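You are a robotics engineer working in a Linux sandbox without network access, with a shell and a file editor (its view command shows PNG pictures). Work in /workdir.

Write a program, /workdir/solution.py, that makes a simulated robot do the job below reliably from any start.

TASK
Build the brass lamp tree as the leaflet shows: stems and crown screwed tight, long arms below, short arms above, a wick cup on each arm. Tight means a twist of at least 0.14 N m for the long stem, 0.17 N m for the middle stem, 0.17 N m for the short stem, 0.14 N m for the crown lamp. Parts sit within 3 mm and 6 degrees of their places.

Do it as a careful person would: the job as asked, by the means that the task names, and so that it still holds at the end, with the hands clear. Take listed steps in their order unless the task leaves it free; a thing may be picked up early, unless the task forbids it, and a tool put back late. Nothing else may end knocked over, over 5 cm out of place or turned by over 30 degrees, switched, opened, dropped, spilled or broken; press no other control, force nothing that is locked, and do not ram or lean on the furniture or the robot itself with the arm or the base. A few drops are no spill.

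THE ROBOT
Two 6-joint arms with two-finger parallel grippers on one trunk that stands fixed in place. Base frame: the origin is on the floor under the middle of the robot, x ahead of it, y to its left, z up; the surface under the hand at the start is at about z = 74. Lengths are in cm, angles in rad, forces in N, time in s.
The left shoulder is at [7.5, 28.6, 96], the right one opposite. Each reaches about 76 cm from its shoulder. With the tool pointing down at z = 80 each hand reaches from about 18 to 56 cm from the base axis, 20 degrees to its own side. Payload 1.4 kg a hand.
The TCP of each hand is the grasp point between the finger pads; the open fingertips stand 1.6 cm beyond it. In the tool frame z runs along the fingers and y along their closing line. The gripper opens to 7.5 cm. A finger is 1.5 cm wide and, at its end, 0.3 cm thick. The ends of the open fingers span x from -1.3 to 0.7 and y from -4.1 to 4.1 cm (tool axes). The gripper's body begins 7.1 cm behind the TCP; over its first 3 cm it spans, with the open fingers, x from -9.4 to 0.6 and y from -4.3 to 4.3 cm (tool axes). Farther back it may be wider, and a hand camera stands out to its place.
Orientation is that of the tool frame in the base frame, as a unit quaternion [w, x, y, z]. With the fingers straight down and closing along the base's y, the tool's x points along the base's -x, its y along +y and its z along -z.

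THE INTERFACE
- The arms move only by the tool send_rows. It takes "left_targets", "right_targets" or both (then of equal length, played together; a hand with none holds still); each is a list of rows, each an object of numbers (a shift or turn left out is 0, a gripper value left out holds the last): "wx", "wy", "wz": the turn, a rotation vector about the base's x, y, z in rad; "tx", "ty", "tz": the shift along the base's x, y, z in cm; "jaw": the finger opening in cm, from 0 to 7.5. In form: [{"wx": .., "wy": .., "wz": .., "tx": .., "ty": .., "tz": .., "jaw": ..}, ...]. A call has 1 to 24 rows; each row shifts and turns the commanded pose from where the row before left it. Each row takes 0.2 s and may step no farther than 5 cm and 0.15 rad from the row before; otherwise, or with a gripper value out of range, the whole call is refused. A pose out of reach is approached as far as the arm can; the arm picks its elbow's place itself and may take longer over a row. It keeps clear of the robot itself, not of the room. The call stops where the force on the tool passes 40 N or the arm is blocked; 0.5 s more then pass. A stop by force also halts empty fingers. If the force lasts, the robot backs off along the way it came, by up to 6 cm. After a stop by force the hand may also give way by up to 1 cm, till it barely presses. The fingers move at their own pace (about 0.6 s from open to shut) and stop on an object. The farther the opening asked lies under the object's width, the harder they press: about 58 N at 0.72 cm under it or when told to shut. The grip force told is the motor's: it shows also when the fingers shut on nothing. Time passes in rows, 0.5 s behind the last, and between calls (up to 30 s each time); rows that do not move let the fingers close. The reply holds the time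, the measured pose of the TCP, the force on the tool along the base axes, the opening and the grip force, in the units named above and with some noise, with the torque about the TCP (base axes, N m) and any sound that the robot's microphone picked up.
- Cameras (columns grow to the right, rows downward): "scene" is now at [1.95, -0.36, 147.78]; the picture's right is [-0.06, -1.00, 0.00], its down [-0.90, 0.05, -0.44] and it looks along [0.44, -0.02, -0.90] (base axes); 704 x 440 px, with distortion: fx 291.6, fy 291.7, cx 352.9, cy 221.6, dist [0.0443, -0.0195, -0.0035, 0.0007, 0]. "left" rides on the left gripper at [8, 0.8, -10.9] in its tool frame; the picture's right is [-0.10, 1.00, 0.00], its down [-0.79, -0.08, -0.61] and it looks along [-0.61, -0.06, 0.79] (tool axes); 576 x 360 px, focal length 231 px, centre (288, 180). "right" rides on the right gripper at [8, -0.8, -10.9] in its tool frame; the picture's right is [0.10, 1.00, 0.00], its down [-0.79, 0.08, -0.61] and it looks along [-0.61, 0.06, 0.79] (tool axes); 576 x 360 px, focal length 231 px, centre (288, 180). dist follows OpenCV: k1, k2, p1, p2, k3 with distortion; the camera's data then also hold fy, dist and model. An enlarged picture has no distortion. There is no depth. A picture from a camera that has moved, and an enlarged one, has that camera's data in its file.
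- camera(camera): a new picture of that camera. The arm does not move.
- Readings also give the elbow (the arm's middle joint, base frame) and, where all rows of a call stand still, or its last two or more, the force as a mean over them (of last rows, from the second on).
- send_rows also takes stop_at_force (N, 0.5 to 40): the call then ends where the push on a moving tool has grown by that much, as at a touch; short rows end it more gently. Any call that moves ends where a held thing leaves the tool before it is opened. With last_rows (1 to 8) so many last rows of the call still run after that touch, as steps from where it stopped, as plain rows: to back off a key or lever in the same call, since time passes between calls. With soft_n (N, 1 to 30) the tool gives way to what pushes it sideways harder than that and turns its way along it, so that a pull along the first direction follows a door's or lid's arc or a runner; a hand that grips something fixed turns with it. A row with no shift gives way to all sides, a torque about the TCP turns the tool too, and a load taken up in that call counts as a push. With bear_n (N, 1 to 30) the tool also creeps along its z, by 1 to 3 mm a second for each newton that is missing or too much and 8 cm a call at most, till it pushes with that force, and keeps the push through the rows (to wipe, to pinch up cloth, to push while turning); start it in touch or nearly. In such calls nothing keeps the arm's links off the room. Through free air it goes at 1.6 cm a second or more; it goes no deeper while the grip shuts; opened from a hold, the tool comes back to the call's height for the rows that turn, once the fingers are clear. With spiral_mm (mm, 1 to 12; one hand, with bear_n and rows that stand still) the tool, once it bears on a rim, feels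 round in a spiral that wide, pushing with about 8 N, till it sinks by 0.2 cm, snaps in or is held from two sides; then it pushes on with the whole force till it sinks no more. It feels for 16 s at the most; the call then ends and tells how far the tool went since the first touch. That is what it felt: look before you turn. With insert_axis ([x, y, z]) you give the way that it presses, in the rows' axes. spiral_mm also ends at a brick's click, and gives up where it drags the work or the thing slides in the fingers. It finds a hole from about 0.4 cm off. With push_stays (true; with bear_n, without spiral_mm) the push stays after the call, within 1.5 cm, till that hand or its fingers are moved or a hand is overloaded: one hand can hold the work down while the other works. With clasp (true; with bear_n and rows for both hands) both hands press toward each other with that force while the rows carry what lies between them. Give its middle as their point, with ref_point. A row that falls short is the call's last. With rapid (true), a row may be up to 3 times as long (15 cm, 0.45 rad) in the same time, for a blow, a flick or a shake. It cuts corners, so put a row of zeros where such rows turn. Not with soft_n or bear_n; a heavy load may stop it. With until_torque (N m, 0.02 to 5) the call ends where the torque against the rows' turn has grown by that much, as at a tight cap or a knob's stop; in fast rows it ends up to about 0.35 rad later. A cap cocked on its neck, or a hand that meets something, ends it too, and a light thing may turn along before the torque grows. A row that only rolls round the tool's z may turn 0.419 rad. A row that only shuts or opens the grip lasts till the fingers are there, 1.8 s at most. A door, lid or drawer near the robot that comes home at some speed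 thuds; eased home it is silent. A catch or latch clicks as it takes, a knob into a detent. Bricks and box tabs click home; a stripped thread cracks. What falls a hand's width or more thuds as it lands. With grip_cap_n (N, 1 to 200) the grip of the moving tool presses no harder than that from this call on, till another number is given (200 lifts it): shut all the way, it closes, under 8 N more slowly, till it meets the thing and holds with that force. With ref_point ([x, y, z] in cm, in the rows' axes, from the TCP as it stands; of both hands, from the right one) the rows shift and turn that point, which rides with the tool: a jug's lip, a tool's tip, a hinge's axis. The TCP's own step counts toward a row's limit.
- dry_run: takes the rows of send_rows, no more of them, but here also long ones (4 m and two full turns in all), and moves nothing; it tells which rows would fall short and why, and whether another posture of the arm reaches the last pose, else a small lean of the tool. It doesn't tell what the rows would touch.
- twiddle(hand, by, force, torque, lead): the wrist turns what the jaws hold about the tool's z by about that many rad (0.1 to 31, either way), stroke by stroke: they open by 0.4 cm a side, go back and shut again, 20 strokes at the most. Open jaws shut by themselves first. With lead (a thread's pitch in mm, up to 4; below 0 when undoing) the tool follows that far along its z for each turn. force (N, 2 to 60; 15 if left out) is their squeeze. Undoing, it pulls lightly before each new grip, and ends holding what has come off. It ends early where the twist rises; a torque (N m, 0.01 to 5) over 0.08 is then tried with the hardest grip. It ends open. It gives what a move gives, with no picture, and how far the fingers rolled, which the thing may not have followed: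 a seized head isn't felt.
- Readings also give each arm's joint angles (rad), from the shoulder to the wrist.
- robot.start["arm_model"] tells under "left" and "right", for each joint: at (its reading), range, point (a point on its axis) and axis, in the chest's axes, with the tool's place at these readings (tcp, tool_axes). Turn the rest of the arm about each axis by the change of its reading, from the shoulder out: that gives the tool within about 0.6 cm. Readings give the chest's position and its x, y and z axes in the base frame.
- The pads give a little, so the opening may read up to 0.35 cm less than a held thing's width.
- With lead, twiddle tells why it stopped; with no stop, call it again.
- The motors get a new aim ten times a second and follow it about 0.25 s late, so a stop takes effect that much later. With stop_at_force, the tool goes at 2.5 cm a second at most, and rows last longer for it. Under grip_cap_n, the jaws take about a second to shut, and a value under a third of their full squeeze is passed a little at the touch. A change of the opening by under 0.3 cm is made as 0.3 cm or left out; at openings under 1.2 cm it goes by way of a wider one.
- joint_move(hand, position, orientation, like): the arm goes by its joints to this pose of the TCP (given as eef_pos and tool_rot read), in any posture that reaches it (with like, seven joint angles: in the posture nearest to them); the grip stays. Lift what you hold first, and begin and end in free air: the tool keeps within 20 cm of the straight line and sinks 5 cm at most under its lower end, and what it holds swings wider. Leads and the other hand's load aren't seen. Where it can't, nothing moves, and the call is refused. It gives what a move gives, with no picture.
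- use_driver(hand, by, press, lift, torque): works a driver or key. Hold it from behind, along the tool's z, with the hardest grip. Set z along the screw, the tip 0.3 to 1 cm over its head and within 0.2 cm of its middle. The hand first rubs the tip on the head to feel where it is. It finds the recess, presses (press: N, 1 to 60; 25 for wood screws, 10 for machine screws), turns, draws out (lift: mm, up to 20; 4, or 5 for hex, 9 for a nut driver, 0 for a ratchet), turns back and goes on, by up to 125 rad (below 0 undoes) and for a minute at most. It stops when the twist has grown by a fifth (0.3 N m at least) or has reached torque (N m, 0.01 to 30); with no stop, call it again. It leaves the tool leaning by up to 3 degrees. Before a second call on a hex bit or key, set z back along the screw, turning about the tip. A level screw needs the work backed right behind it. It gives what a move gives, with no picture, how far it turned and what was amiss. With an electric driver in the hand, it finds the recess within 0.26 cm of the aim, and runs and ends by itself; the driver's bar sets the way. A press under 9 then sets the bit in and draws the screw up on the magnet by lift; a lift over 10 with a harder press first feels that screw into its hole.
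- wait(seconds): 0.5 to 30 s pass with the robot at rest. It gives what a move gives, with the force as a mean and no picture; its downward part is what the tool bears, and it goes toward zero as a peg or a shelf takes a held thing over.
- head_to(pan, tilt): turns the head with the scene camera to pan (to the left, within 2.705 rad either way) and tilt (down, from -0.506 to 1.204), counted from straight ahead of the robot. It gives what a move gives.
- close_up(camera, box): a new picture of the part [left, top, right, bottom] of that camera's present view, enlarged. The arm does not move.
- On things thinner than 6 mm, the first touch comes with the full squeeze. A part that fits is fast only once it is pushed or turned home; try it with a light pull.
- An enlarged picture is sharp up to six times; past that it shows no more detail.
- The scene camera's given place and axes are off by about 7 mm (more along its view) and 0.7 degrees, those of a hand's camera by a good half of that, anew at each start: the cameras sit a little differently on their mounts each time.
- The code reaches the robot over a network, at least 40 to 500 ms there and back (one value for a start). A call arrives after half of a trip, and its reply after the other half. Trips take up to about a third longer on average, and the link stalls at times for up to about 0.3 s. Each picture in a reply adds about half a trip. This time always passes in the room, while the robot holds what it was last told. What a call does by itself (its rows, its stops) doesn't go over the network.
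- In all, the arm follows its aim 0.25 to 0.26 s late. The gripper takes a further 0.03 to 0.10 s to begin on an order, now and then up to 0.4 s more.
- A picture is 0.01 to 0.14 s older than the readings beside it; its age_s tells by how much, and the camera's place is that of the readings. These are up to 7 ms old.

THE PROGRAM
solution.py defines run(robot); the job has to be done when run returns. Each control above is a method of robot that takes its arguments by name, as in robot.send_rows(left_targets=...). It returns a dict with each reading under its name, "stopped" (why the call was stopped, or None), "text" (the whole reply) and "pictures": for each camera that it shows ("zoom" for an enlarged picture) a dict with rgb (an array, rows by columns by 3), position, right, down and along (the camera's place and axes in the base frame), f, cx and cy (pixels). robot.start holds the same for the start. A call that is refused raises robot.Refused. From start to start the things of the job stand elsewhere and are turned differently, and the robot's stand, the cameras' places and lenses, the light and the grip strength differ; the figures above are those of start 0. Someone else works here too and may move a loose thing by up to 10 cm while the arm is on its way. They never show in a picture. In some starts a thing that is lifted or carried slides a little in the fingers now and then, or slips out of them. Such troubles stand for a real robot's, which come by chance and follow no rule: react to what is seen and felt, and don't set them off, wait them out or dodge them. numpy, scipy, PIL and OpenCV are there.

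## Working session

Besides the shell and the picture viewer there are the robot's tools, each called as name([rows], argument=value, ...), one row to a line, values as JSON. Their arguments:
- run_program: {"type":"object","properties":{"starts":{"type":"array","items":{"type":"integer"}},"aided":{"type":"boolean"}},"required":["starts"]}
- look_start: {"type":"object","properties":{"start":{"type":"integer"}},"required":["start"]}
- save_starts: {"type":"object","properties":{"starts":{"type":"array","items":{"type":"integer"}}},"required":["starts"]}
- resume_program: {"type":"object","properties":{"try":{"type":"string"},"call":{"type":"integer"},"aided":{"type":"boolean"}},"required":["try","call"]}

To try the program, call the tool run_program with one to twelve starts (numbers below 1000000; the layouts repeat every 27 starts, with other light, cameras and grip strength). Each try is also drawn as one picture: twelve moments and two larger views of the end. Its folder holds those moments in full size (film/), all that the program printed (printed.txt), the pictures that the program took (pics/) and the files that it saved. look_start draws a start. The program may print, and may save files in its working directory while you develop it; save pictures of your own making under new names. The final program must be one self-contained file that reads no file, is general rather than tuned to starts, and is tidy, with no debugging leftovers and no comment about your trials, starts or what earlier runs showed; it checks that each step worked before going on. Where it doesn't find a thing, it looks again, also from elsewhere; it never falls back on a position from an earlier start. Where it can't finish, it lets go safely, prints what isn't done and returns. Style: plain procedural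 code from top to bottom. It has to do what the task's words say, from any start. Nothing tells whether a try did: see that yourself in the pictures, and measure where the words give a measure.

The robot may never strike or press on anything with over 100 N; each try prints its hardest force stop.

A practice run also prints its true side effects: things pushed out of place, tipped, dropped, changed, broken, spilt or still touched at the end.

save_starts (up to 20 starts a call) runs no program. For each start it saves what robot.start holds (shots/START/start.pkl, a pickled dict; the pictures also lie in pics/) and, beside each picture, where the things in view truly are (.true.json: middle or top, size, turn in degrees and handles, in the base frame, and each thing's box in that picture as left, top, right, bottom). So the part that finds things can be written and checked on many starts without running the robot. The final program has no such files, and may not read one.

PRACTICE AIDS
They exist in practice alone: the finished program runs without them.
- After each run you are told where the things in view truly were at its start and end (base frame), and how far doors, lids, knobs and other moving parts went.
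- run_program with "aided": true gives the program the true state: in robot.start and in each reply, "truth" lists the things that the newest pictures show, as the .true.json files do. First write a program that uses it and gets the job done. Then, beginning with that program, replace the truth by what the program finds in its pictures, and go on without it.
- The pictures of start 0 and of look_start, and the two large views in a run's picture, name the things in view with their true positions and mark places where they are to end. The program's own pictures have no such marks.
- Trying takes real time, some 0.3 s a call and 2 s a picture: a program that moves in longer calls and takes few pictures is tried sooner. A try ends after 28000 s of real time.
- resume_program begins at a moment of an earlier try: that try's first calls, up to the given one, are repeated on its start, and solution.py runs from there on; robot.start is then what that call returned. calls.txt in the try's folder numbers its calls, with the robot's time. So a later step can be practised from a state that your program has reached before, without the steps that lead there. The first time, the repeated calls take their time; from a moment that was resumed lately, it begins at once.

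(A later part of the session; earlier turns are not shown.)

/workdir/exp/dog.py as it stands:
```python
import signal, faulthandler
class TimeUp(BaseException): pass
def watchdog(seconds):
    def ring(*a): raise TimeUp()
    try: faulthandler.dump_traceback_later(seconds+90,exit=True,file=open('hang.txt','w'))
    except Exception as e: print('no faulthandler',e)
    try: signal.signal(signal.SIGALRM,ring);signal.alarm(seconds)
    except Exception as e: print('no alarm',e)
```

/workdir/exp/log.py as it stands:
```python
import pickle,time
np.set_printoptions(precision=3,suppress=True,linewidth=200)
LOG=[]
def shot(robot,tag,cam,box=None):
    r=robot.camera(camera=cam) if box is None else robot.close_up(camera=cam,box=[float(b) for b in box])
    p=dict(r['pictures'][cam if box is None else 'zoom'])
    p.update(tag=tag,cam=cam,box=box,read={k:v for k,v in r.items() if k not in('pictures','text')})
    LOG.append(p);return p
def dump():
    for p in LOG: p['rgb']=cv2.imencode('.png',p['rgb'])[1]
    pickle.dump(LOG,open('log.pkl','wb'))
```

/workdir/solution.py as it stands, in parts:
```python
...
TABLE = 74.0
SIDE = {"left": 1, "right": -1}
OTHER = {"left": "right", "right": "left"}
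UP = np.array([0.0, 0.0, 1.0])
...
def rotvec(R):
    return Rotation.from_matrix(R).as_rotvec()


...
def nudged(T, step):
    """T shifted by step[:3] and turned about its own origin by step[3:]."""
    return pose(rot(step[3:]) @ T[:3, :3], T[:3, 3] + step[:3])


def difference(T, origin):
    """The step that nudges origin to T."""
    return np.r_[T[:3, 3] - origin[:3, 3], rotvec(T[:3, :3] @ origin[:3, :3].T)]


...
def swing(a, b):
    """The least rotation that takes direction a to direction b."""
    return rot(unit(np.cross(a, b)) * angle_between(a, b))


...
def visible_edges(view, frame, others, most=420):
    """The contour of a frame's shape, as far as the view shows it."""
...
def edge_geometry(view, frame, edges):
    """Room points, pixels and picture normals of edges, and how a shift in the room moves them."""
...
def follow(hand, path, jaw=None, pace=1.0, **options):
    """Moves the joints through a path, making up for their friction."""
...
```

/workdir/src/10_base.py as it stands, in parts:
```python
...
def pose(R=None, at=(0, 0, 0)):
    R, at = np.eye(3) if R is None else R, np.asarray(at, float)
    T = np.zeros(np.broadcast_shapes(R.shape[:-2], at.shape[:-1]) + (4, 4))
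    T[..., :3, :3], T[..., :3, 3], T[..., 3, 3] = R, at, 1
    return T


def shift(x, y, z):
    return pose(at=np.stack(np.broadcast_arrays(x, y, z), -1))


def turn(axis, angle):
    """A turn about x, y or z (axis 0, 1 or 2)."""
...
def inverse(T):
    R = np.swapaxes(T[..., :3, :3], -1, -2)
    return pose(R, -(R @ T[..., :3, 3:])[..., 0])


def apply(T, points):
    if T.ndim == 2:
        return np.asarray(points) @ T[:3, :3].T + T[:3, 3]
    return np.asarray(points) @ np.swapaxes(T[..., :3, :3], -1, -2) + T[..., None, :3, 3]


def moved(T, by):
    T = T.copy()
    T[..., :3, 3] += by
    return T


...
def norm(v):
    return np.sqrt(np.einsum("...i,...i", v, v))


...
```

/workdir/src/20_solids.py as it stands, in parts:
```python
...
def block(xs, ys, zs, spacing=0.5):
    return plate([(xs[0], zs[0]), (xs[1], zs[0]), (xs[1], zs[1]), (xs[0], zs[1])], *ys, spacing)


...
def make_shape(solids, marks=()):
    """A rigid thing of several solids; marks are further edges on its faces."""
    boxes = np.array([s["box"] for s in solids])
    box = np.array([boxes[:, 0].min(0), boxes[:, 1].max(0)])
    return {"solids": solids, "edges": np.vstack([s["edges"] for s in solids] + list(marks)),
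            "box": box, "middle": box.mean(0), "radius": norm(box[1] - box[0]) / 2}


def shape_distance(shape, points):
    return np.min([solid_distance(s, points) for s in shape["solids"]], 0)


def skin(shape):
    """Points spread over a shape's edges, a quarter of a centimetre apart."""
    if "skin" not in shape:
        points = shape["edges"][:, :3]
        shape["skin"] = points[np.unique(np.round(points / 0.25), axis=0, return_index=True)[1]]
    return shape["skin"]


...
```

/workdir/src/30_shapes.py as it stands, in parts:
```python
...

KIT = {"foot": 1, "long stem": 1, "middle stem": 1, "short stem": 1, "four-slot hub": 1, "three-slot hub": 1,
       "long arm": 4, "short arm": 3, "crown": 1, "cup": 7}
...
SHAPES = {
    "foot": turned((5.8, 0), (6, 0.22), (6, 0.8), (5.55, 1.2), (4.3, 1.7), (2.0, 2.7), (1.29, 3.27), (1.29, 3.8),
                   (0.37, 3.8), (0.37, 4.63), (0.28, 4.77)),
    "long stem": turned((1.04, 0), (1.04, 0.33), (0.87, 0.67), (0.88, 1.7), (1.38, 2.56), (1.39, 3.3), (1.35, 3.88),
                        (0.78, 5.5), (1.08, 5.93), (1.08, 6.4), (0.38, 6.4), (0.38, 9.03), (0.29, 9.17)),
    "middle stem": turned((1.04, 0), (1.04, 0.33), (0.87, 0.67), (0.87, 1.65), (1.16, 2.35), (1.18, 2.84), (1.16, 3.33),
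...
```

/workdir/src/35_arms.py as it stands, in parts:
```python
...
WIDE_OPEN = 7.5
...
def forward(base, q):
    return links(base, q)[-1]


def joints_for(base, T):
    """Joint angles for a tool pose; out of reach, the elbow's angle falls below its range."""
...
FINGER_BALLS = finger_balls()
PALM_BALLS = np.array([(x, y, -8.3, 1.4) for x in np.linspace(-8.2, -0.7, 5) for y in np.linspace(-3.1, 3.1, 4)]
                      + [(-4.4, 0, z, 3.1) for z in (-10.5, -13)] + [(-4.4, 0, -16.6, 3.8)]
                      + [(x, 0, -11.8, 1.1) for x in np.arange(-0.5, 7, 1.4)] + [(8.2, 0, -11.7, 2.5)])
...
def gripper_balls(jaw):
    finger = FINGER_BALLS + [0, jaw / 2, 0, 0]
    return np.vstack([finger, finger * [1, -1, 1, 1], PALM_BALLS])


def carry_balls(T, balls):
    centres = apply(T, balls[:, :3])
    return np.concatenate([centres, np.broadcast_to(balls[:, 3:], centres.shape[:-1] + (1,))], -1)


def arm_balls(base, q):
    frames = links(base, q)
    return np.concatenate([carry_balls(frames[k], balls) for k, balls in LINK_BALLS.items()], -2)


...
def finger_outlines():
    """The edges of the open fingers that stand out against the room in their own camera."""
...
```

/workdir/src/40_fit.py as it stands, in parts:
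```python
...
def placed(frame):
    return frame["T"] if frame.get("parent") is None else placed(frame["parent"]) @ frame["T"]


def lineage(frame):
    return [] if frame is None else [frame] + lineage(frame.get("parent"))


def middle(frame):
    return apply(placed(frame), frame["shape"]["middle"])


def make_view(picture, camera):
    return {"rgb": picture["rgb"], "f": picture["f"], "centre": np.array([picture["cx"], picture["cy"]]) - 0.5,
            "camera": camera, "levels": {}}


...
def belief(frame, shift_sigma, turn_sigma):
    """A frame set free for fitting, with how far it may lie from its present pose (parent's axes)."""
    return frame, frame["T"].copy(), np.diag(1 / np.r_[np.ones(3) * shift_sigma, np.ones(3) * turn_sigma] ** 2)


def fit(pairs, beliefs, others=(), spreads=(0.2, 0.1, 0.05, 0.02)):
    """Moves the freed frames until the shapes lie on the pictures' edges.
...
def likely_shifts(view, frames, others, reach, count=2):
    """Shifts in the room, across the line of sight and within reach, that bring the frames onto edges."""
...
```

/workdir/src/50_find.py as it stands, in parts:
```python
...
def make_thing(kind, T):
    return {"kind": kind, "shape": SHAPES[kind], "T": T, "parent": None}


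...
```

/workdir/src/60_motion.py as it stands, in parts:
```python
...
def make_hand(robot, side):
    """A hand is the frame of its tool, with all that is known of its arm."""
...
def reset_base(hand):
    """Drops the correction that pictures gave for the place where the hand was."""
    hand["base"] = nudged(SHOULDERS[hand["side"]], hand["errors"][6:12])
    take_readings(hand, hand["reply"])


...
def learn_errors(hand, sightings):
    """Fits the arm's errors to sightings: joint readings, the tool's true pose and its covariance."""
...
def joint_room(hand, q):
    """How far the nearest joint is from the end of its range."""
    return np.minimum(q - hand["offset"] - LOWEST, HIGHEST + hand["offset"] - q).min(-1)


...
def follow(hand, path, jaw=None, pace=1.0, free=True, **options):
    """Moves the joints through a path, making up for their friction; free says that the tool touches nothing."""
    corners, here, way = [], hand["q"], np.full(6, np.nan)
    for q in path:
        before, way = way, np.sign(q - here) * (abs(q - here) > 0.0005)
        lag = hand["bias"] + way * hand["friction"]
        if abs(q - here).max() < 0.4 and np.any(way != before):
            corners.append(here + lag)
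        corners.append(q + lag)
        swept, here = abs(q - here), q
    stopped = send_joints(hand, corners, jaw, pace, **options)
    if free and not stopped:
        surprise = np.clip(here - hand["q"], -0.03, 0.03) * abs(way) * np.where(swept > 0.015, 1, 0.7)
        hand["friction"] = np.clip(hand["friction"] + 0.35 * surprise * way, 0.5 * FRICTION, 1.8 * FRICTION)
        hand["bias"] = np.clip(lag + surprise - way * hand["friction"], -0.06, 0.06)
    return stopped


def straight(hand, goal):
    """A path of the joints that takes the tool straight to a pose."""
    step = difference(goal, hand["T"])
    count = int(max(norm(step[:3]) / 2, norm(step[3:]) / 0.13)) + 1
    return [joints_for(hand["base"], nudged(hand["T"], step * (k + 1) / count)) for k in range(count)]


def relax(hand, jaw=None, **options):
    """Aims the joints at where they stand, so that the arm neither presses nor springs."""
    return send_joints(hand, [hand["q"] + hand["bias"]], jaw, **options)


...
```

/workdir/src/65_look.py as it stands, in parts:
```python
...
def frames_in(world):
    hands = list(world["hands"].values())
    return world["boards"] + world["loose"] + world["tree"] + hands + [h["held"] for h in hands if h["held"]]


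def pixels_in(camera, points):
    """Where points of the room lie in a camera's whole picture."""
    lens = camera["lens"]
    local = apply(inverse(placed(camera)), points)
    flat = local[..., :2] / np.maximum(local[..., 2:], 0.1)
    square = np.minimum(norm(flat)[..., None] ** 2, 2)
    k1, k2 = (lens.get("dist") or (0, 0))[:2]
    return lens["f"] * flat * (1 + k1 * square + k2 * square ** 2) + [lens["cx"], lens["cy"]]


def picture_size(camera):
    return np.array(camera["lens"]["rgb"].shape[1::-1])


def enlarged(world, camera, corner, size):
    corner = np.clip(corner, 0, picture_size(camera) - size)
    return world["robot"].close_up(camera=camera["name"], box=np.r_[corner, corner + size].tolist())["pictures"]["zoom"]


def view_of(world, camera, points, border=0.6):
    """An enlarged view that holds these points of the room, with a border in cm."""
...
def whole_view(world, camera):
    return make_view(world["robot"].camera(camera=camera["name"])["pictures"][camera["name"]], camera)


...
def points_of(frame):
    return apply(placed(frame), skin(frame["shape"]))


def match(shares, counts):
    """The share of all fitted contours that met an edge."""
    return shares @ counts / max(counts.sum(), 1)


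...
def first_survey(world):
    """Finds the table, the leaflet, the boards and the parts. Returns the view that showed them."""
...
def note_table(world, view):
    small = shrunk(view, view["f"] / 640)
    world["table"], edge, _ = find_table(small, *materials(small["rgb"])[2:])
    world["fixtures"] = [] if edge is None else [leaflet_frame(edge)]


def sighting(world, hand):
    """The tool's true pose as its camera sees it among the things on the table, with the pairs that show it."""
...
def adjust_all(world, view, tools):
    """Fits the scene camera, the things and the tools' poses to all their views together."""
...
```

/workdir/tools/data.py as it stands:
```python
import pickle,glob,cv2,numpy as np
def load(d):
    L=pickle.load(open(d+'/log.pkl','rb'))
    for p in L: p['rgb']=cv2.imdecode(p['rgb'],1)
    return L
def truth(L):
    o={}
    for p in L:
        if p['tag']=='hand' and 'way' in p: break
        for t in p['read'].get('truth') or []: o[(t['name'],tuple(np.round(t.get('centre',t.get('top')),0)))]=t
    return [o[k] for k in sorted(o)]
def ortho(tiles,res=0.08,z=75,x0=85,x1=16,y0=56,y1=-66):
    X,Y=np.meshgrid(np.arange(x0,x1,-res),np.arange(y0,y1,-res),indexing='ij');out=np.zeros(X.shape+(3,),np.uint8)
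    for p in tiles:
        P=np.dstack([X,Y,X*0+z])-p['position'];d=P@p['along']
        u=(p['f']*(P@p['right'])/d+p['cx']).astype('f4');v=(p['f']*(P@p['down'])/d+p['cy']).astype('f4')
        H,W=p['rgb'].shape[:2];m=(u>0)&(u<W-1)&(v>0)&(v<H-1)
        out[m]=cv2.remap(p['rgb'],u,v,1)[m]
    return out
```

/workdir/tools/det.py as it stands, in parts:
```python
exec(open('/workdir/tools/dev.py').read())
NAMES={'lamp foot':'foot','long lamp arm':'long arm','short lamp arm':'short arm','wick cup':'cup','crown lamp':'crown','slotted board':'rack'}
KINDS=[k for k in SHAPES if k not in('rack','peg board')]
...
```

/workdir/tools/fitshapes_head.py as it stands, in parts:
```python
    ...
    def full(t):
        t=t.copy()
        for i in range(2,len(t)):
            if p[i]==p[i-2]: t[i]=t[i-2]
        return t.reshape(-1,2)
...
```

```bash
cd /workdir && python - <<'E'
p='src/65_look.py';s=open(p).read()
s=s.replace('(lens.get("dist") or (0, 0))[:2]','lens["dist"][:2] if lens.get("dist") is not None else (0, 0)')
s+='''def find_mount(world, hand):
    """Measures how a hand's camera sits, from the outlines of the open fingers."""
    camera, fingers = hand["camera"], {"T": np.eye(4), "parent": hand, "shape": finger_outlines()}
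    views = [whole_view(world, camera), make_view(enlarged(world, camera, (178, 110), np.array([220, 138])), camera)]
    given, tries = belief(camera, 0.4, 0.005), []
    for slide in likely_shifts(views[1], [fingers], [], 1.0):
        for depth in (-0.6, 0, 0.6):
            camera["T"] = moved(given[1], -slide @ hand["T"][:3, :3]) @ shift(0, 0, depth)
            shares, _, _ = fit([(view, fingers) for view in views], [given], spreads=(0.2, 0.15, 0.1, 0.05, 0.03))
            tries.append((shares.mean(), camera["T"]))
    share, best = max(tries, key=lambda t: t[0])
    camera["T"] = best if share > 0.7 else given[1]
    return share > 0.7


def refit(view, frames, free, shift_sigma, turn_sigma, others, reach=1.0):
    """Fits one free frame so that the frames lie on a view's edges, searching farther if need be."""
    pairs, given = [(view, frame) for frame in frames], belief(free, shift_sigma, turn_sigma)
    sense = -1 if any(free is link for link in lineage(view["camera"])) else 1
    axes = np.eye(3) if free.get("parent") is None else placed(free["parent"])[:3, :3]
    best = (0, given[1])
    for slide in likely_shifts(view, frames, others, reach) + [np.zeros(3)]:
        free["T"] = moved(given[1], sense * slide @ axes)
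        shares, counts, _ = fit(pairs, [given], others, (0.15, 0.08, 0.04, 0.025))
        best = max(best, (match(shares, counts) * (counts.sum() > 25), free["T"]), key=lambda b: b[0])
        if best[0] > 0.68:
            break
    free["T"] = best[1] if best[0] > 0.35 else given[1]
    return best[0]


def look_at(world, hand, thing):
    """Whether the hand's camera shows a loose thing about where it is believed to be; notes just where."""
    view = view_of(world, hand["camera"], points_of(thing), 1.0)
    return refit(view, [thing], thing, (0.3, 0.3, 0.1), (0.03, 0.03, 0.1), frames_in(world)) > 0.45


def look_at_held(world, hand):
    view = view_of(world, hand["camera"], points_of(hand["held"]), 1.0)
    return refit(view, [hand["held"]], hand["held"], *GRIP_PLAY, frames_in(world)) > 0.4


GRIP_PLAY = (0.2, 0.05, 0.2), (0.03, 0.1, 0.03)


def watch(world, hand, mouth, support):
    """Measures from all three cameras how the held thing lies to the tree, round the mouth that it is to meet."""
    held, tree, others = hand["held"], world["tree"], frames_in(world)
    points = np.vstack([points_of(held), mouth + 3 * np.eye(3), mouth - 3 * np.eye(3)])
    near = [part for part in tree if norm(middle(part) - mouth) < part["shape"]["radius"] + 5]
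    own = view_of(world, hand["camera"], points)
    refit(own, near, hand, 0.2, 0.003, others, 0.6)
    share = refit(own, [held], held, *GRIP_PLAY, others, 0.6)
    views = [own]
    beliefs = [belief(hand, 0.2, 0.003), belief(held, *GRIP_PLAY), belief(support, 0.02, (0.005, 0.005, 0.02))]
    for camera in (world["scene"], world["hands"][OTHER[hand["side"]]]["camera"]):
        pixel = pixels_in(camera, mouth)
        if np.all((pixel > 10) & (pixel < picture_size(camera) - 10)):
            view = view_of(world, dict(camera, T=placed(camera), parent=None), points)
            if refit(view, near + [held], view["camera"], 0.3, 0.002, others, 0.8) > 0.45:
                views.append(view)
                beliefs.append(belief(view["camera"], 0.3, 0.002))
    fit([(view, frame) for view in views for frame in near + [held]], beliefs, others, (0.1, 0.05, 0.025))
    hand["base"] = hand["T"] @ inverse(forward(np.eye(4), hand["q"]))
    return share > 0.35


'''
open(p,'w').write(s)
p='src/60_motion.py';s=open(p).read()
s=s.replace('if abs(q - here).max() < 0.4 and np.any(way != before):','if np.any(way != before):')
open(p,'w').write(s)
p='src/35_arms.py';s=open(p).read()
s=s.replace('''    finger = FINGER_BALLS + [0, jaw / 2, 0, 0]
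    return np.vstack([finger, finger * [1, -1, 1, 1], PALM_BALLS])
''','''    finger = FINGER_BALLS + np.asarray(jaw)[..., None, None] * [0, 0.5, 0, 0]
    palm = np.broadcast_to(PALM_BALLS, np.shape(jaw) + PALM_BALLS.shape)
    return np.concatenate([finger, finger * [1, -1, 1, 1], palm], -2)
''').replace('''    centres = apply(T, balls[:, :3])
    return np.concatenate([centres, np.broadcast_to(balls[:, 3:], ''','''    centres = apply(T, balls[..., :3])
    return np.concatenate([centres, np.broadcast_to(balls[..., 3:], ''')
open(p,'w').write(s)
p='src/20_solids.py';s=open(p).read()
s=s.replace('''def shape_distance(shape, points):
''','''def shape_distance(shape, points):
    if "balls" in shape:
        return (cdist(points, shape["balls"][:, :3]) - shape["balls"][:, 3]).min(1)
''')
open(p,'w').write(s)
E
cat > src/70_plan.py <<'E'
# ---------------------------------------------------------------- planning grasps and paths
# A grasp is the tool's pose in a thing's frame. Costs count a further pick and set-down as 1.

STAND_OFF = 4.0
TRUNK = {"T": np.eye(4), "shape": make_shape([block((-10, 11), (-22, 22), (60, 160), 20)])}
HOLDS = {"long stem": (3.2, 6.17), "middle stem": (2.85, 5.17), "short stem": (3.37,), "four-slot hub": (1.2,),
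         "three-slot hub": (1.2,), "crown": (2.8,), "cup": (2.59,), "foot": (3.55,)}
HOLDS_FROM_ABOVE = {"foot": 4.7, "long stem": 6.7, "middle stem": 5.7, "short stem": 3.9, "four-slot hub": 2.0,
                    "three-slot hub": 2.0, "crown": 3.3, "cup": 3.2}
ARM_HOLDS = {"long arm": ((0.7, 0.95), (1.3, 1.15), (1.9, 1.2), (2.6, 1.0)), "short arm": ((0.6, 1.0), (1.2, 1.28), (1.7, 1.1))}
ARM_REACH = {"long arm": 7.4, "short arm": 4.6}


def grip_widths(shape, grasps):
    """How wide the pads stand in each grasp; NaN where a small error would make them meet something else."""
    x, y, z = np.moveaxis(apply(inverse(grasps), skin(shape)).astype(np.float32), -1, 0)
    inside = np.minimum(np.minimum(0.62 - x, 1.55 - z), 0.76 * (x + 1.9 - 0.85 * z))
    firm, grazed = ([np.where(inside > margin, side * y, -9).max(1) for side in (1, -1)] for margin in (0.25, -0.15))
    sound = (np.max(np.subtract(grazed, firm), 0) < 0.06) & (abs(firm[0] - firm[1]) < 0.1) & (firm[0] > 0.2)
    return np.where(sound & (z.min(1) > -6.3), firm[0] + firm[1], np.nan)


def grasps_of(kind):
    """Many grasps of a kind, and their widths."""
    shape = SHAPES[kind]
    if "grasps" not in shape:
        def about(centres, spins):
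            count = len(spins)
            lean = turn(1, RANDOM.uniform(0, 2 * np.pi, count))
            depth = shift(RANDOM.uniform(-0.15, 0.3, count), 0, -RANDOM.uniform(0.4, 1.2, count))
            return pose(at=RANDOM.choice(centres, count)) @ turn(2, spins) @ lean @ depth

        spins = RANDOM.uniform(0, 2 * np.pi, 1500)
        if kind in ARM_HOLDS:
            grasps = np.vstack([about([(x, 0, z) for x, z in ARM_HOLDS[kind]], np.pi * (spins[:700] > np.pi)),
                                about([(ARM_REACH[kind], 0, 1.6)], np.pi * (spins > np.pi) + RANDOM.normal(np.pi / 2, 0.2, 1500))])
        else:
            grasps = about([(0, 0, z) for z in HOLDS[kind]], np.zeros(300))
        widths = grip_widths(shape, grasps)
        shape["grasps"] = grasps[widths > 0], widths[widths > 0]
    return shape["grasps"]


def grasps_from_above(kind):
    grasps = turn(2, np.arange(48) * np.pi / 24) @ shift(0, 0, HOLDS_FROM_ABOVE[kind]) @ turn(1, np.pi)
    radius, height = SHAPES[kind]["solids"][0]["outline"].T
    return grasps, np.full(48, 2 * radius[height > HOLDS_FROM_ABOVE[kind] - 1.5].max())


def grasps_for(thing):
    """The grasps of a thing as it lies: on a round one, the fingers close along a nearly level line."""
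    grasps, widths = grasps_of(thing["kind"])
    if thing["kind"] in ARM_HOLDS:
        return grasps, widths
    spins = turn(2, np.arange(0, 2 * np.pi, 0.03))
    spins = spins[abs((placed(thing) @ spins)[:, 2, 1]) < 0.25]
    chosen = RANDOM.integers(len(grasps), size=2500)
    return RANDOM.choice(spins, 2500) @ grasps[chosen], widths[chosen]


def obstacles(world, hand, but=None):
    return [f for f in frames_in(world) + world["fixtures"] + [TRUNK] if not (f is hand or f is hand["held"] or f is but)]


def gaps(balls, frames, limit):
    """For each set of balls, its least gap to the table and the frames, up to a limit."""
    centres, radii = balls[..., :3].reshape(-1, 3), 1.1 * balls[..., 3].ravel()
    bottoms = centres[:, 2] - radii
    gap = np.minimum(bottoms - TABLE, limit)
    for frame in frames:
        T, box = placed(frame), frame["shape"]["box"]
        centre, half = apply(T, box.mean(0)), abs(T[:3, :3]) @ (box[1] - box[0]) / 2 + limit
        i = np.flatnonzero(bottoms < centre[2] + half[2])
        for axis in (1, 0):
            i = i[abs(centres[i, axis] - centre[axis]) < half[axis] + radii[i]]
        if len(i):
            gap[i] = np.minimum(gap[i], shape_distance(frame["shape"], apply(inverse(T), centres[i])) - radii[i])
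    return gap.reshape(balls.shape[:-1]).min(-1)


def body_balls(hand, q, jaw):
    return np.concatenate([carry_balls(forward(hand["base"], q), gripper_balls(jaw)), arm_balls(hand["base"], q)], -2)


def stations(T):
    """The poses that the tool passes on its way to and from T."""
    return [T, T @ shift(0, 0, -1.5), T @ shift(0, 0, -STAND_OFF), moved(T, 1.5 * UP), moved(T, 3.5 * UP)]


def reach_costs(hand, T):
    """How awkward each tool pose is for the arm; infinite if it can't work there."""
    q = joints_for(hand["base"], T)
    room = joint_room(hand, q)
    i = np.flatnonzero(room > 0.04)
    for passed in stations(T[i])[2::2]:
        room[i] = np.minimum(room[i], joint_room(hand, joints_for(hand["base"], passed)))
    cost = 2 * np.maximum(0.2 - room, 0) + 0.15 * np.maximum(1.3 - q[:, 2], 0) + 0.15 * (1 + T[:, 2, 2])
    return np.where(room > 0.04, cost, np.inf)


def work_costs(hand, T, widths, frames, costs=0.0):
    """Adds to costs what it takes to grip or let go at each tool pose; only the likelier ones are worked out."""
    costs = costs + reach_costs(hand, T)
    order = np.argsort(costs + RANDOM.uniform(0, 0.15, len(T)))[:min(np.isfinite(costs).sum(), 1500)]
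    result = np.full(len(T), np.inf)
    for first in range(0, len(order), 150):
        i = order[first:first + 150]
        gap = np.full(len(i), 1.0)
        for k in range(5):
            q = joints_for(hand["base"], stations(T[i])[k])
            gap = np.minimum(gap, gaps(body_balls(hand, q, opening_for(widths[i])), frames, 1.0))
            i, gap = i[gap > 0.12], gap[gap > 0.12]
            if not len(i):
                break
        result[i] = costs[i] + 0.08 / gap - 0.08
        if np.isfinite(result).sum() >= 60:
            break
    return result


def opening_for(width):
    return np.minimum(width + 1.6, WIDE_OPEN)


def plan_carry(world, hand, thing, grasps, widths, goals, goal_costs):
    """The cheapest way for a hand to take a thing to one of the goals."""
    frames = obstacles(world, hand, thing)
    taking = work_costs(hand, placed(thing) @ grasps, widths, frames)
    able = np.flatnonzero(np.isfinite(taking))
    if not len(able) or not len(goals):
        return {"cost": np.inf}
    g, k = np.divmod(RANDOM.permutation(len(able) * len(goals))[:12000], len(goals))
    g = able[g]
    costs = work_costs(hand, goals[k] @ grasps[g], widths[g], frames, taking[g] + goal_costs[k])
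    best = np.argmin(costs)
    return {"cost": costs[best], "hand": hand, "grasp": grasps[g[best]], "width": widths[g[best]], "goal": goals[k[best]]}


def plan_path(world, hand, goal, jaw):
    """A short path of the joints to a goal that keeps clear of everything, or None."""
    frames, start = obstacles(world, hand), hand["q"]
    load = np.zeros((0, 4))
    if hand["held"]:
        points = apply(hand["held"]["T"], skin(hand["held"]["shape"]))
        load = np.insert(points[::len(points) // 40 + 1], 3, 0.1, 1)

    def gaps_at(q):
        return gaps(np.concatenate([body_balls(hand, q, jaw), carry_balls(forward(hand["base"], q), load)], 1), frames, 2.5)

    def is_clear(a, b):
        q = np.linspace(a, b, int(abs(b - a).max() / 0.04) + 3)
        from_ends = norm(forward(hand["base"], q)[:, None, :3, 3] - forward(hand["base"], ends)[:, :3, 3])
        return np.all(gaps_at(q) >= np.minimum((0.8 * end_gaps - 0.1 + 0.2 * from_ends).min(1), 2.2))

    ends = np.array([start, goal])
    end_gaps = gaps_at(ends)
    T = forward(hand["base"], ends)
    backed = [joints_for(hand["base"], moved(T @ shift(0, 0, -back), up * UP)) for back, up in ((0, 4), (5, 0), (0, 10), (9, 4))]
    raised = [ends - [0, up, -inward, 0, 0, 0] for up, inward in ((0.12, 0), (0.3, 0), (0.5, 0.2), (0.7, 0.1))]
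    mixed = start + np.clip(RANDOM.uniform(0, 1, (70, 1)) + RANDOM.normal(0, 0.25, (70, 6)), 0, 1) * (goal - start)
    mixed += RANDOM.normal(0, 0.12, (70, 6)) - RANDOM.uniform(0, 0.9, (70, 1)) ** 2 * [0, 1, -0.3, 0, 0, 0]
    nodes = np.vstack([*backed, *raised, mixed])
    nodes = nodes[joint_room(hand, nodes) > 0.02]
    nodes = np.vstack([ends, nodes[gaps_at(nodes) > min(end_gaps.min() + 0.3, 2.2)]])
    lengths = cdist(nodes * [2, 2, 1.5, 1, 1, 0.7], nodes * [2, 2, 1.5, 1, 1, 0.7]) + 0.25
    checked = set()
    for _ in range(300):
        before, route = dijkstra(lengths, indices=0, return_predecessors=True)[1], [1]
        if before[1] < 0:
            return None
        while route[0]:
            route.insert(0, before[route[0]])
        for a, b in zip(route, route[1:]):
            if (a, b) not in checked and not is_clear(nodes[a], nodes[b]):
                lengths[a, b] = lengths[b, a] = 0
                break
            checked.add((a, b))
        else:
            return list(nodes[route[1:]])
    return None


E
cat > /tmp/a.py <<'E'
exec(open('/workdir/tools/dev.py').read())
class R: start=pickle.load(open('/workdir/shots/0/start.pkl','rb'))
r=R();hand=make_hand(r,'right')
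for k in KIT:
    t=time.time();g,w=grasps_of(k);print(k,len(g),np.unique(w.round(1),return_counts=True),'%.2f'%(time.time()-t))
# roll range from above at the crown's height
for z in (84.5,92.5,97.9,101,102.5):
  for D in (26,29,32,35,38):
    T=shift(6+D,-30,z)@turn(2,np.radians(np.arange(-180,180,2)))@turn(1,np.pi);q=joints_for(hand['base'],T)
    print('z',z,'D',D,'range',2*(joint_room(hand,q)>.02).sum(),'pitch room %.2f'%(1.536-q[90,3]),end=' | ')
  print()
def tree(D,yaw):
    F=shift(6+D,-30,74)@turn(2,np.pi+yaw);z=0;P=[]
    for k,h in(('foot',3.8),('long stem',6.4),('four-slot hub',1.8),('middle stem',5.4),('three-slot hub',1.8),('short stem',3.6),('crown',0)): P.append(make_thing(k,F@shift(0,0,z)));z+=h
    return F,P
for D in (28,32,36):
  for kind,z in(('long arm',12),('short arm',19.2)):
   for cup in(0,1):
    out=[]
    for a in (0,45,90,135,165):
        F,P=tree(D,np.radians(a));G=F@shift(1.7,0,z)
        if cup:
            g,w=grasps_for(make_thing('cup',np.eye(4)));P.append(make_thing(kind,G));G=G@shift(ARM_REACH[kind],0,.85)
            if kind=='long arm': P.append(make_thing('short arm',F@turn(2,.26)@shift(1.7,0,19.2)))
        else: g,w=grasps_of(kind);m=w<.55;g,w=g[m],w[m];P=P[:-1]
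        t=time.time();c=work_costs(hand,G@g,w,P);b=np.argmin(c);T=inverse(F)@G@g[b]
        out.append('%d: %.2f n%d tilt%.0f cam%.0f'%(a,c[b],np.isfinite(c).sum(),np.degrees(np.arccos(-T[2,2])),np.degrees(np.arctan2(T[1,0],T[0,0]))))
    print(D,kind,'cup' if cup else '',' | '.join(out),'%.2fs'%(time.time()-t))
E
timeout 500 python /tmp/a.py
```

```text
foot 112 (array([ 2.6,  4. , 11.9, 12. ], dtype=float32), array([23, 10, 11, 68])) 0.01
long stem 277 (array([2.2, 2.7, 2.8], dtype=float32), array([ 96,   3, 178])) 0.00
middle stem 284 (array([2.2, 2.3, 2.4], dtype=float32), array([107,   7, 170])) 0.00
short stem 300 (array([2.2], dtype=float32), array([300])) 0.00
four-slot hub 278 (array([5.3, 5.4], dtype=float32), array([ 15, 263])) 0.00
three-slot hub 282 (array([4.9, 5. ], dtype=float32), array([ 25, 257])) 0.00
long arm 712 (array([0.5, 0.6, 1.4, 1.5], dtype=float32), array([562,  51,   2,  97])) 0.04
short arm 672 (array([0.5, 0.6, 1.4, 1.5], dtype=float32), array([542,  21,   1, 108])) 0.01
crown 300 (array([5.6], dtype=float32), array([300])) 0.00
cup 300 (array([3.9], dtype=float32), array([300])) 0.00
z 84.5 D 26 range 252 pitch room 0.74 | z 84.5 D 29 range 250 pitch room 0.71 | z 84.5 D 32 range 248 pitch room 0.66 | z 84.5 D 35 range 246 pitch room 0.60 | z 84.5 D 38 range 246 pitch room 0.53 | 
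z 92.5 D 26 range 250 pitch room 0.43 | z 92.5 D 29 range 250 pitch room 0.40 | z 92.5 D 32 range 248 pitch room 0.37 | z 92.5 D 35 range 246 pitch room 0.31 | z 92.5 D 38 range 246 pitch room 0.24 | 
z 97.9 D 26 range 250 pitch room 0.21 | z 97.9 D 29 range 250 pitch room 0.19 | z 97.9 D 32 range 248 pitch room 0.16 | z 97.9 D 35 range 246 pitch room 0.10 | z 97.9 D 38 range 220 pitch room 0.02 | 
z 101 D 26 range 250 pitch room 0.09 | z 101 D 29 range 248 pitch room 0.07 | z 101 D 32 range 248 pitch room 0.03 | z 101 D 35 range 104 pitch room -0.04 | z 101 D 38 range 24 pitch room -0.15 | 
z 102.5 D 26 range 250 pitch room 0.03 | z 102.5 D 29 range 134 pitch room 0.00 | z 102.5 D 32 range 50 pitch room -0.04 | z 102.5 D 35 range 0 pitch room -0.11 | z 102.5 D 38 range 0 pitch room -0.25 | 
28 long arm  0: 0.04 n12 tilt44 cam-0 | 45: 0.01 n37 tilt22 cam180 | 90: 0.01 n26 tilt8 cam180 | 135: 0.01 n18 tilt8 cam-180 | 165: 0.01 n17 tilt8 cam-180 0.01s
28 long arm cup 0: 0.00 n90 tilt0 cam112 | 45: 0.00 n77 tilt12 cam-170 | 90: 0.00 n77 tilt0 cam147 | 135: 0.00 n60 tilt0 cam110 | 165: 0.00 n52 tilt0 cam136 0.03s
28 short arm  0: 0.02 n51 tilt27 cam-0 | 45: 0.02 n70 tilt27 cam-0 | 90: 0.05 n62 tilt49 cam-115 | 135: 0.02 n31 tilt11 cam-180 | 165: 0.02 n26 tilt11 cam-180 0.01s
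28 short arm cup 0: 0.00 n121 tilt10 cam-8 | 45: 0.01 n78 tilt16 cam-15 | 90: 0.01 n116 tilt15 cam-147 | 135: 0.00 n90 tilt11 cam-158 | 165: 0.00 n62 tilt10 cam-161 0.02s
32 long arm  0: 0.04 n14 tilt44 cam-0 | 45: 0.02 n33 tilt32 cam180 | 90: 0.01 n26 tilt8 cam180 | 135: 0.01 n17 tilt8 cam-180 | 165: 0.03 n14 tilt0 cam-180 0.01s
32 long arm cup 0: 0.00 n85 tilt4 cam112 | 45: 0.00 n78 tilt14 cam-171 | 90: 0.00 n68 tilt10 cam157 | 135: 0.00 n60 tilt0 cam143 | 165: 0.00 n62 tilt5 cam138 0.03s
32 short arm  0: 0.02 n53 tilt27 cam-0 | 45: 0.02 n65 tilt27 cam-0 | 90: 0.05 n60 tilt49 cam-115 | 135: 0.02 n25 tilt11 cam-180 | 165: 0.02 n23 tilt11 cam-180 0.01s
32 short arm cup 0: 0.00 n122 tilt11 cam7 | 45: 0.00 n72 tilt13 cam-6 | 90: 0.01 n118 tilt25 cam-161 | 135: 0.00 n74 tilt11 cam-159 | 165: 0.00 n46 tilt13 cam-158 0.02s
36 long arm  0: 0.04 n16 tilt44 cam-0 | 45: 0.04 n30 tilt44 cam-0 | 90: 0.01 n27 tilt8 cam180 | 135: 0.03 n13 tilt0 cam-180 | 165: 0.03 n11 tilt0 cam-180 0.01s
36 long arm cup 0: 0.00 n78 tilt2 cam110 | 45: 0.01 n83 tilt17 cam-171 | 90: 0.00 n71 tilt4 cam143 | 135: 0.00 n65 tilt5 cam112 | 165: 0.02 n31 tilt14 cam143 0.02s
36 short arm  0: 0.02 n53 tilt27 cam-0 | 45: 0.02 n56 tilt27 cam-0 | 90: 0.05 n46 tilt49 cam-115 | 135: 0.02 n22 tilt11 cam-180 | 165: 0.02 n22 tilt11 cam-180 0.01s
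36 short arm cup 0: 0.00 n122 tilt10 cam-8 | 45: 0.00 n81 tilt15 cam-1 | 90: 0.02 n133 tilt33 cam152 | 135: 0.01 n77 tilt15 cam-165 | 165: 0.01 n48 tilt21 cam-161 0.01s
```

```bash
cd /workdir && cat > src/80_skills.py <<'E'
# ---------------------------------------------------------------- handling things
# A step that fails raises RuntimeError; the caller looks again and plans anew.

def check(worked, trouble):
    if not worked:
        raise RuntimeError(trouble)


def travel(world, hand, q, jaw=None):
    """Takes an arm to these joint angles round everything in its way."""
    if abs(q - hand["q"]).max() > 0.03 or jaw is not None:
        path = plan_path(world, hand, q, max(hand["jaw"], jaw or 0))
        check(path, "no free way for the " + hand["side"] + " arm")
        check(not follow(hand, path, jaw), "the " + hand["side"] + " arm was stopped")


def travel_to(world, hand, T, jaw=None):
    travel(world, hand, joints_for(hand["base"], T), jaw)


def glide(hand, T, **options):
    return follow(hand, straight(hand, T), pace=0.25, **options)


def calibrate(world, view):
    """Lets each hand's camera look at the table from several sides, to learn the errors of the arms and cameras."""
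    things = np.array([middle(thing) for thing in world["boards"] + world["loose"]])
    sightings = {side: [] for side in SIDE}
    for side, hand in world["hands"].items():
        for roll, out, across, height in ((0, 36, 20, 96), (1.2, 42, 26, 88), (0, 48, 2, 88), (-1.2, 34, 8, 90), (0, 30, 34, 88),
                                          (0.6, 38, 12, 92), (-0.6, 40, 20, 90), (0, 34, 0, 94)):
            at = np.array([out, across * SIDE[side], height])
            target = things[np.argsort(norm(things - at - [8, 0, 0]))[:5]].mean(0)
            T = shift(*at) @ turn(2, roll * SIDE[side]) @ turn(1, np.pi)
            lean = rotvec(swing((T @ hand["camera"]["T"])[:3, 2], target - (T @ hand["camera"]["T"])[:3, 3]))
            q = joints_for(hand["base"], nudged(T, np.r_[0, 0, 0, 0.5 * lean - [0, 0.01 * (out - 25), 0]]))
            if len(sightings[side]) < 5 and joint_room(hand, q) > 0.03:
                travel(world, hand, q)
                sightings[side] += filter(None, [sighting(world, hand)])
                learn_errors(hand, [(t["read"], t["T"], t["covariance"]) for t in sightings[side]])
        travel(world, hand, PARKED[side])
        check(len(sightings[side]) >= 2, "the " + side + " camera does not see the parts")
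    adjust_all(world, view, sightings["left"] + sightings["right"])
    for side, hand in world["hands"].items():
        learn_errors(hand, [(t["read"], t["T"], t["covariance"]) for t in sightings[side]])


def make_world(robot):
    """Parks the arms, and gets to know the table and the robot's own errors."""
    world = {"robot": robot, "hands": {side: make_hand(robot, side) for side in SIDE},
             "boards": [], "loose": [], "tree": [], "fixtures": []}
    for side, hand in world["hands"].items():
        follow(hand, [PARKED[side]], WIDE_OPEN)
        find_mount(world, hand)
    robot.head_to(pan=0, tilt=1.0)
    lens = robot.camera(camera="scene")["pictures"]["scene"]
    axes = Rotation.from_matrix(np.c_[lens["right"], lens["down"], lens["along"]]).as_matrix()
    world["scene"] = {"T": pose(axes, lens["position"]), "name": "scene", "lens": lens}
    view = first_survey(world)
    note_table(world, view)
    calibrate(world, view)
    note_table(world, view)
    return world


def without(frames, frame):
    return [f for f in frames if f is not frame]


def reparent(frame, parent):
    frame.update(T=placed(frame) if parent is None else inverse(placed(parent)) @ placed(frame), parent=parent)


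def pick(world, thing, plan):
    """Grips a loose thing as planned and lifts it."""
    hand, grasp = plan["hand"], plan["grasp"]
    reset_base(hand)
    travel_to(world, hand, thing["T"] @ grasp @ shift(0, 0, -STAND_OFF), opening_for(plan["width"]))
    check(look_at(world, hand, thing), "the " + thing["kind"] + " is not where it was")
    home_in(hand, thing["T"] @ grasp @ shift(0, 0, -2.5), within=(0.25, 0.25, 1), turned_within=0.03)
    glide(hand, thing["T"] @ grasp @ shift(0, 0, -0.3))
    check(look_at(world, hand, thing), "the " + thing["kind"] + " is not between the fingers")
    home_in(hand, thing["T"] @ grasp, within=(0.1, 0.15, 0.12), turned_within=0.015)
    relax(hand)
    relax(hand, 0)
    world["loose"] = without(world["loose"], thing)
    reparent(thing, hand)
    hand["held"] = thing
    check(abs(hand["jaw"] + 0.15 - plan["width"]) < 0.25, "the fingers missed the " + thing["kind"])
    glide(hand, moved(hand["T"], 3.5 * UP))
    check(look_at_held(world, hand), "the " + thing["kind"] + " slipped")


def let_go(world, hand, parent=None):
    """Opens the fingers and draws them back; the thing then belongs to the parent, or lies loose."""
    thing, hand["held"] = hand["held"], None
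    relax(hand)
    reparent(thing, parent)
    world["loose" if parent is None else "tree"].append(thing)
    relax(hand, opening_for(hand["jaw"] + 0.15))
    glide(hand, hand["T"] @ shift(0, 0, -STAND_OFF))


def set_down(world, hand, goal):
    """Stands the held thing on the table in that pose."""
    thing = hand["held"]
    travel_to(world, hand, moved(goal, 2.5 * UP) @ inverse(thing["T"]))
    check(look_at_held(world, hand), "the " + thing["kind"] + " slipped")
    T = goal @ inverse(thing["T"])
    glide(hand, moved(T, 0.7 * UP))
    home_in(hand, moved(T, 0.5 * UP), within=(0.5, 0.5, 0.25))
    glide(hand, moved(hand["T"], (T[2, 3] - hand["T"][2, 3] - 0.4) * UP), free=False)
    let_go(world, hand)
    thing["T"] = moved(thing["T"], (TABLE - points_of(thing)[:, 2].min()) * UP)
    check(look_at(world, hand, thing), "the " + thing["kind"] + " did not stay as it was set down")


def resting(kind, rest, spots, yaws):
    """Poses in which a kind rests on the table with its middle over those spots."""
    roll, pitch = np.radians(rest)
    R = turn(1, pitch) @ turn(0, roll)
    offset = np.r_[apply(R, SHAPES[kind]["middle"])[:2], apply(R, skin(SHAPES[kind]))[:, 2].min()]
    return shift(spots[..., 0], spots[..., 1], TABLE) @ turn(2, yaws) @ moved(R, -offset)


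def free_spots(world, thing, room):
    """Points of the table, at random, that have so much room round them."""
    spots = np.c_[RANDOM.uniform((20, -55), (60, 55), (1200, 2)), np.full(1200, TABLE + 1)]
    edge = np.array([cv2.pointPolygonTest(world["table"], spot[:2].tolist(), True) for spot in spots])
    frames = without(world["boards"] + world["loose"] + world["tree"] + world["fixtures"], thing)
    gap = np.min([shape_distance(f["shape"], apply(inverse(placed(f)), spots)) for f in frames], 0)
    return spots[(gap > room) & (edge > room)]


E
cat > exp/dbg.py <<'E'
import traceback
SHOTS=[];STATE={'n':0,'clock':0}
class Spy:
    def __init__(s,r): s.r=r;s.start=r.start;s.Refused=r.Refused
    def __getattr__(s,n):
        def call(**k):
            out=getattr(s.r,n)(**k);STATE['n']+=1;STATE['clock']=out.get('clock',STATE['clock'])
            if out.get('stopped'): say('STOPPED',n,out['stopped'])
            t=out.get('text','')
            for l in t.split('\n'):
                if 'sound' in l or 'heard' in l: say('SOUND',l)
            return out
        return call
def say(*a): print('[%d %.0fs]'%(STATE['n'],STATE['clock']),*a,flush=True)
def overlay(view,frames,others=(),text=''):
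    im=view['rgb'][...,::-1].copy()
    for f in frames:
        e=visible_edges(view,f,others)
        if len(e[0]):
            for p in edge_geometry(view,f,e)[1]: cv2.circle(im,tuple(np.round(p*16).astype(int)),14,(0,0,255),-1,cv2.LINE_AA,4)
    cv2.putText(im,text,(3,18),0,.6,(255,255,255),2);return im
def snap(view,frames=(),others=(),text=''):
    name='v%04d_%d.jpg'%(view.get('n',STATE['n']),len(SHOTS)%10);SHOTS.append(name);cv2.imwrite(name,overlay(view,frames,others,'%d %s'%(view.get('n',STATE['n']),text)))
_make_view=make_view
def make_view(p,c): return dict(_make_view(p,c),n=STATE['n'])
_refit=refit
def refit(view,frames,free,*a,**k):
    T0=free['T'].copy();s=_refit(view,frames,free,*a,**k);d=difference(free['T'],T0)
    what=free.get('kind') or free.get('side') or 'cam '+free.get('name','')
    say('  refit',what,'%.2f'%s,(d[:3]*10).round(1),(d[3:]*1e3).round(0))
    if 'side' not in free: snap(view,frames+(STATE['world']['tree'] if 'world' in STATE else []),a[2],'%s %.2f'%(what,s))
    return s
_home_in=home_in
def home_in(hand,goal,point=(0,0,0),**k):
    n=STATE['n'];d0=difference(goal@shift(*point),hand['T']@shift(*point));r=_home_in(hand,goal,point,**k);d=difference(goal@shift(*point),hand['T']@shift(*point))
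    say('  home',r,STATE['n']-n,(d0[:3]*10).round(1),'->',(d[:3]*10).round(1),(d[3:]*1e3).round(0));return r
def save(world,name):
    def strip(w,r):
        w['robot']=r
        for h in w['hands'].values(): h['robot']=r
    r=world['robot'];strip(world,None);pickle.dump((world,STATE['n']),open(name+'.pkl','wb'));strip(world,r);say('SAVED',name)
def restore(robot,path):
    world,STATE['n']=pickle.load(open(path,'rb'));world['robot']=robot
    for h in world['hands'].values(): h['robot']=robot
    for f in frames_in(world):
        if 'kind' in f: f['shape']=SHAPES[f['kind']]
    STATE['world']=world;return world
def brief(hand):
    r,h=hand['reply'],hand['side'];return 'tcp %s jaw %.2f F %s M %s'%(hand['T'][:3,3].round(2),hand['jaw'],r[h+'_contact_force'],r[h+'_wrist_torque'])
def run(robot):
    watchdog(LIMIT)
    try: trial(Spy(robot))
    except Exception: traceback.print_exc(file=__import__('sys').stdout)
    say('cpu %.0f'%time.process_time())
E
cat > build.sh <<'E'
cd /workdir; cat src/[0-9]*.py > solution.py; [ -n "$1" ] && cat exp/dog.py exp/log.py exp/dbg.py "$@" >> solution.py; python -m py_compile solution.py
E
cat > exp/e7.py <<'E'
LIMIT=900
def trial(robot):
    world=STATE['world']=make_world(robot)
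    for h in SIDE: say(h,world['hands'][h]['errors'][:12])
    say([(t['kind'],middle(t).round(0)) for t in world['loose']],world['table'].min(0))
    save(world,'w0')
    hand=world['hands']['left']
    get=lambda k:[t for t in world['loose'] if t['kind']==k][0]
    foot=get('foot');spots=free_spots(world,foot,7.5)
    goals=resting('foot',(0,0),spots,RANDOM.uniform(0,6.3,len(spots)))
    plan=plan_carry(world,hand,foot,*grasps_from_above('foot'),goals,abs(norm(spots[:,:2]-[6,30])-31)*.1+abs(spots[:,1]-20)*.01)
    say(plan['cost'],plan['goal'][:3,3])
    pick(world,foot,plan);say(brief(hand));set_down(world,hand,plan['goal']);save(world,'w1')
    for kind in('long stem','middle stem','short stem'):
        stem=get(kind);spots=free_spots(world,stem,5)
        goals=resting(kind,(0,0),spots,RANDOM.uniform(0,6.3,len(spots)))
        plan=plan_carry(world,hand,stem,*grasps_for(stem),goals,np.maximum(norm(spots[:,:2]-[6,30])-42,0)*.1+np.maximum(16-norm(spots-middle(foot)),0)*.1)
        say(kind,plan['cost'])
        if plan['cost']<5:
            pick(world,stem,plan);say(brief(hand));set_down(world,hand,plan['goal'])
    save(world,'w2')
E
bash build.sh exp/e7.py; cat > /tmp/a.py <<'E'
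exec(open('/workdir/tools/dev.py').read())
for d in sorted(glob.glob('runs/00[67]_*')):
    T=truth(load(d));print(d,[(t['name'][:6],np.round(t['centre'][:2]).astype(int).tolist()) for t in T if 'stem' in t['name'] or 'foot' in t['name']])
E
python /tmp/a.py
```

```text
runs/006_start0 [('lamp f', [55, 0])]
runs/006_start5 [('lamp f', [48, -1])]
runs/007_start1 [('lamp f', [52, -9]), ('long s', [36, 0]), ('middle', [34, 7]), ('short ', [38, 18])]
runs/007_start10 [('lamp f', [41, -7]), ('long s', [46, 3]), ('middle', [46, 15]), ('short ', [39, 21])]
runs/007_start11 [('lamp f', [46, 6]), ('long s', [61, 3]), ('middle', [59, 21])]
runs/007_start12 [('lamp f', [59, 17]), ('long s', [54, 40]), ('middle', [73, 35]), ('short ', [50, 51])]
runs/007_start13 [('lamp f', [49, 4]), ('long s', [49, 33]), ('middle', [38, 33]), ('short ', [42, 20])]
runs/007_start2 [('lamp f', [42, 28]), ('long s', [46, 41]), ('middle', [59, 0]), ('short ', [65, 36])]
runs/007_start3 [('lamp f', [40, 10]), ('long s', [66, 38]), ('middle', [55, 22]), ('short ', [55, -5])]
runs/007_start4 [('lamp f', [43, -5]), ('long s', [59, 29]), ('middle', [51, 9])]
runs/007_start6 [('lamp f', [53, 2]), ('long s', [31, 22]), ('middle', [46, 15]), ('short ', [43, 1])]
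runs/007_start7 [('lamp f', [58, -5]), ('long s', [64, 6]), ('middle', [49, 6]), ('short ', [53, -14])]
runs/007_start8 [('lamp f', [53, -5]), ('middle', [49, 7]), ('short ', [46, 28])]
runs/007_start9 [('lamp f', [52, 3]), ('long s', [60, 23]), ('middle', [58, 28]), ('short ', [68, 21])]
```

run_program(starts=[13])

```text
start 13: the program ran to its end; ended at 25 s after 24 calls; force stops 0; side effects: none; picture: runs/013_start13/film.png
truly, at the start (base frame, cm): lamp foot middle [48.7, 3.7, 76.4], turned 157.0 degrees; four-slot hub middle [33.9, 4.7, 74.9], turned 24.0 degrees; long lamp arm middle [67.5, 7.2, 75.4], turned 108.0 degrees; wick cup middle [42.9, -8.1, 75.4], turned -4.0 degrees; long lamp arm middle [65.1, -22.3, 75.4], turned 48.0 degrees; wick cup middle [79.0, -34.3, 75.4], turned -178.0 degrees; long lamp arm middle [61.2, -46.3, 75.4], turned -91.0 degrees; wick cup middle [35.8, -4.1, 75.4], turned -91.0 degrees; long lamp arm middle [33.0, -12.1, 75.4], turned -99.0 degrees; wick cup middle [41.1, -38.6, 75.4], turned -115.0 degrees; three-slot hub middle [65.6, 17.9, 74.9], turned -93.0 degrees; short lamp arm middle [52.0, -45.8, 75.2], turned -108.0 degrees; wick cup middle [68.6, -11.6, 75.4], turned -149.0 degrees; short lamp arm middle [55.2, -27.5, 75.4], turned -33.0 degrees; wick cup middle [45.2, -28.9, 75.4], turned 111.0 degrees; short lamp arm middle [38.9, -26.8, 75.2], turned -93.0 degrees
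truly, at the end (base frame, cm): lamp foot middle [48.7, 3.7, 76.4], turned 157.0 degrees; four-slot hub middle [33.9, 4.7, 74.9], turned 24.0 degrees; long lamp arm middle [67.5, 7.2, 75.4], turned 108.0 degrees; wick cup middle [42.9, -8.1, 75.4], turned -4.0 degrees; long lamp arm middle [65.1, -22.3, 75.4], turned 48.0 degrees; wick cup middle [79.0, -34.3, 75.4], turned -178.0 degrees; long lamp arm middle [61.2, -46.3, 75.4], turned -91.0 degrees; wick cup middle [35.8, -4.1, 75.4], turned -91.0 degrees; long lamp arm middle [33.0, -12.1, 75.4], turned -99.0 degrees; wick cup middle [41.1, -38.6, 75.4], turned -115.0 degrees; three-slot hub middle [65.6, 17.9, 74.9], turned -93.0 degrees; short lamp arm middle [52.0, -45.8, 75.2], turned -108.0 degrees; wick cup middle [68.6, -11.6, 75.4], turned -149.0 degrees; short lamp arm middle [55.2, -27.5, 75.4], turned -33.0 degrees; wick cup middle [45.2, -28.9, 75.4], turned 111.0 degrees; short lamp arm middle [38.9, -26.8, 75.2], turned -93.0 degrees
Traceback (most recent call last):
  File "solution.py", line 1683, in run
    try: trial(Spy(robot))
         ~~~~~^^^^^^^^^^^^
  File "solution.py", line 1688, in trial
    world=STATE['world']=make_world(robot)
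                         ~~~~~~~~~~^^^^^^^
  File "solution.py", line 1539, in make_world
    calibrate(world, view)
    ~~~~~~~~~^^^^^^^^^^^^^
  File "solution.py", line 1516, in calibrate
    travel(world, hand, q)
    ~~~~~~^^^^^^^^^^^^^^^^
  File "solution.py", line 1491, in travel
    check(path, "no free way for the " + hand["side"] + " arm")
    ~~~~~^^^^^^^^^^^^^^^^^^^^^^^^^^^^^^^^^^^^^^^^^^^^^^^^^^^^^^
  File "solution.py", line 1484, in check
    raise RuntimeError(trouble)
RuntimeError: no free way for the left arm
[24 24s] cpu 8
```

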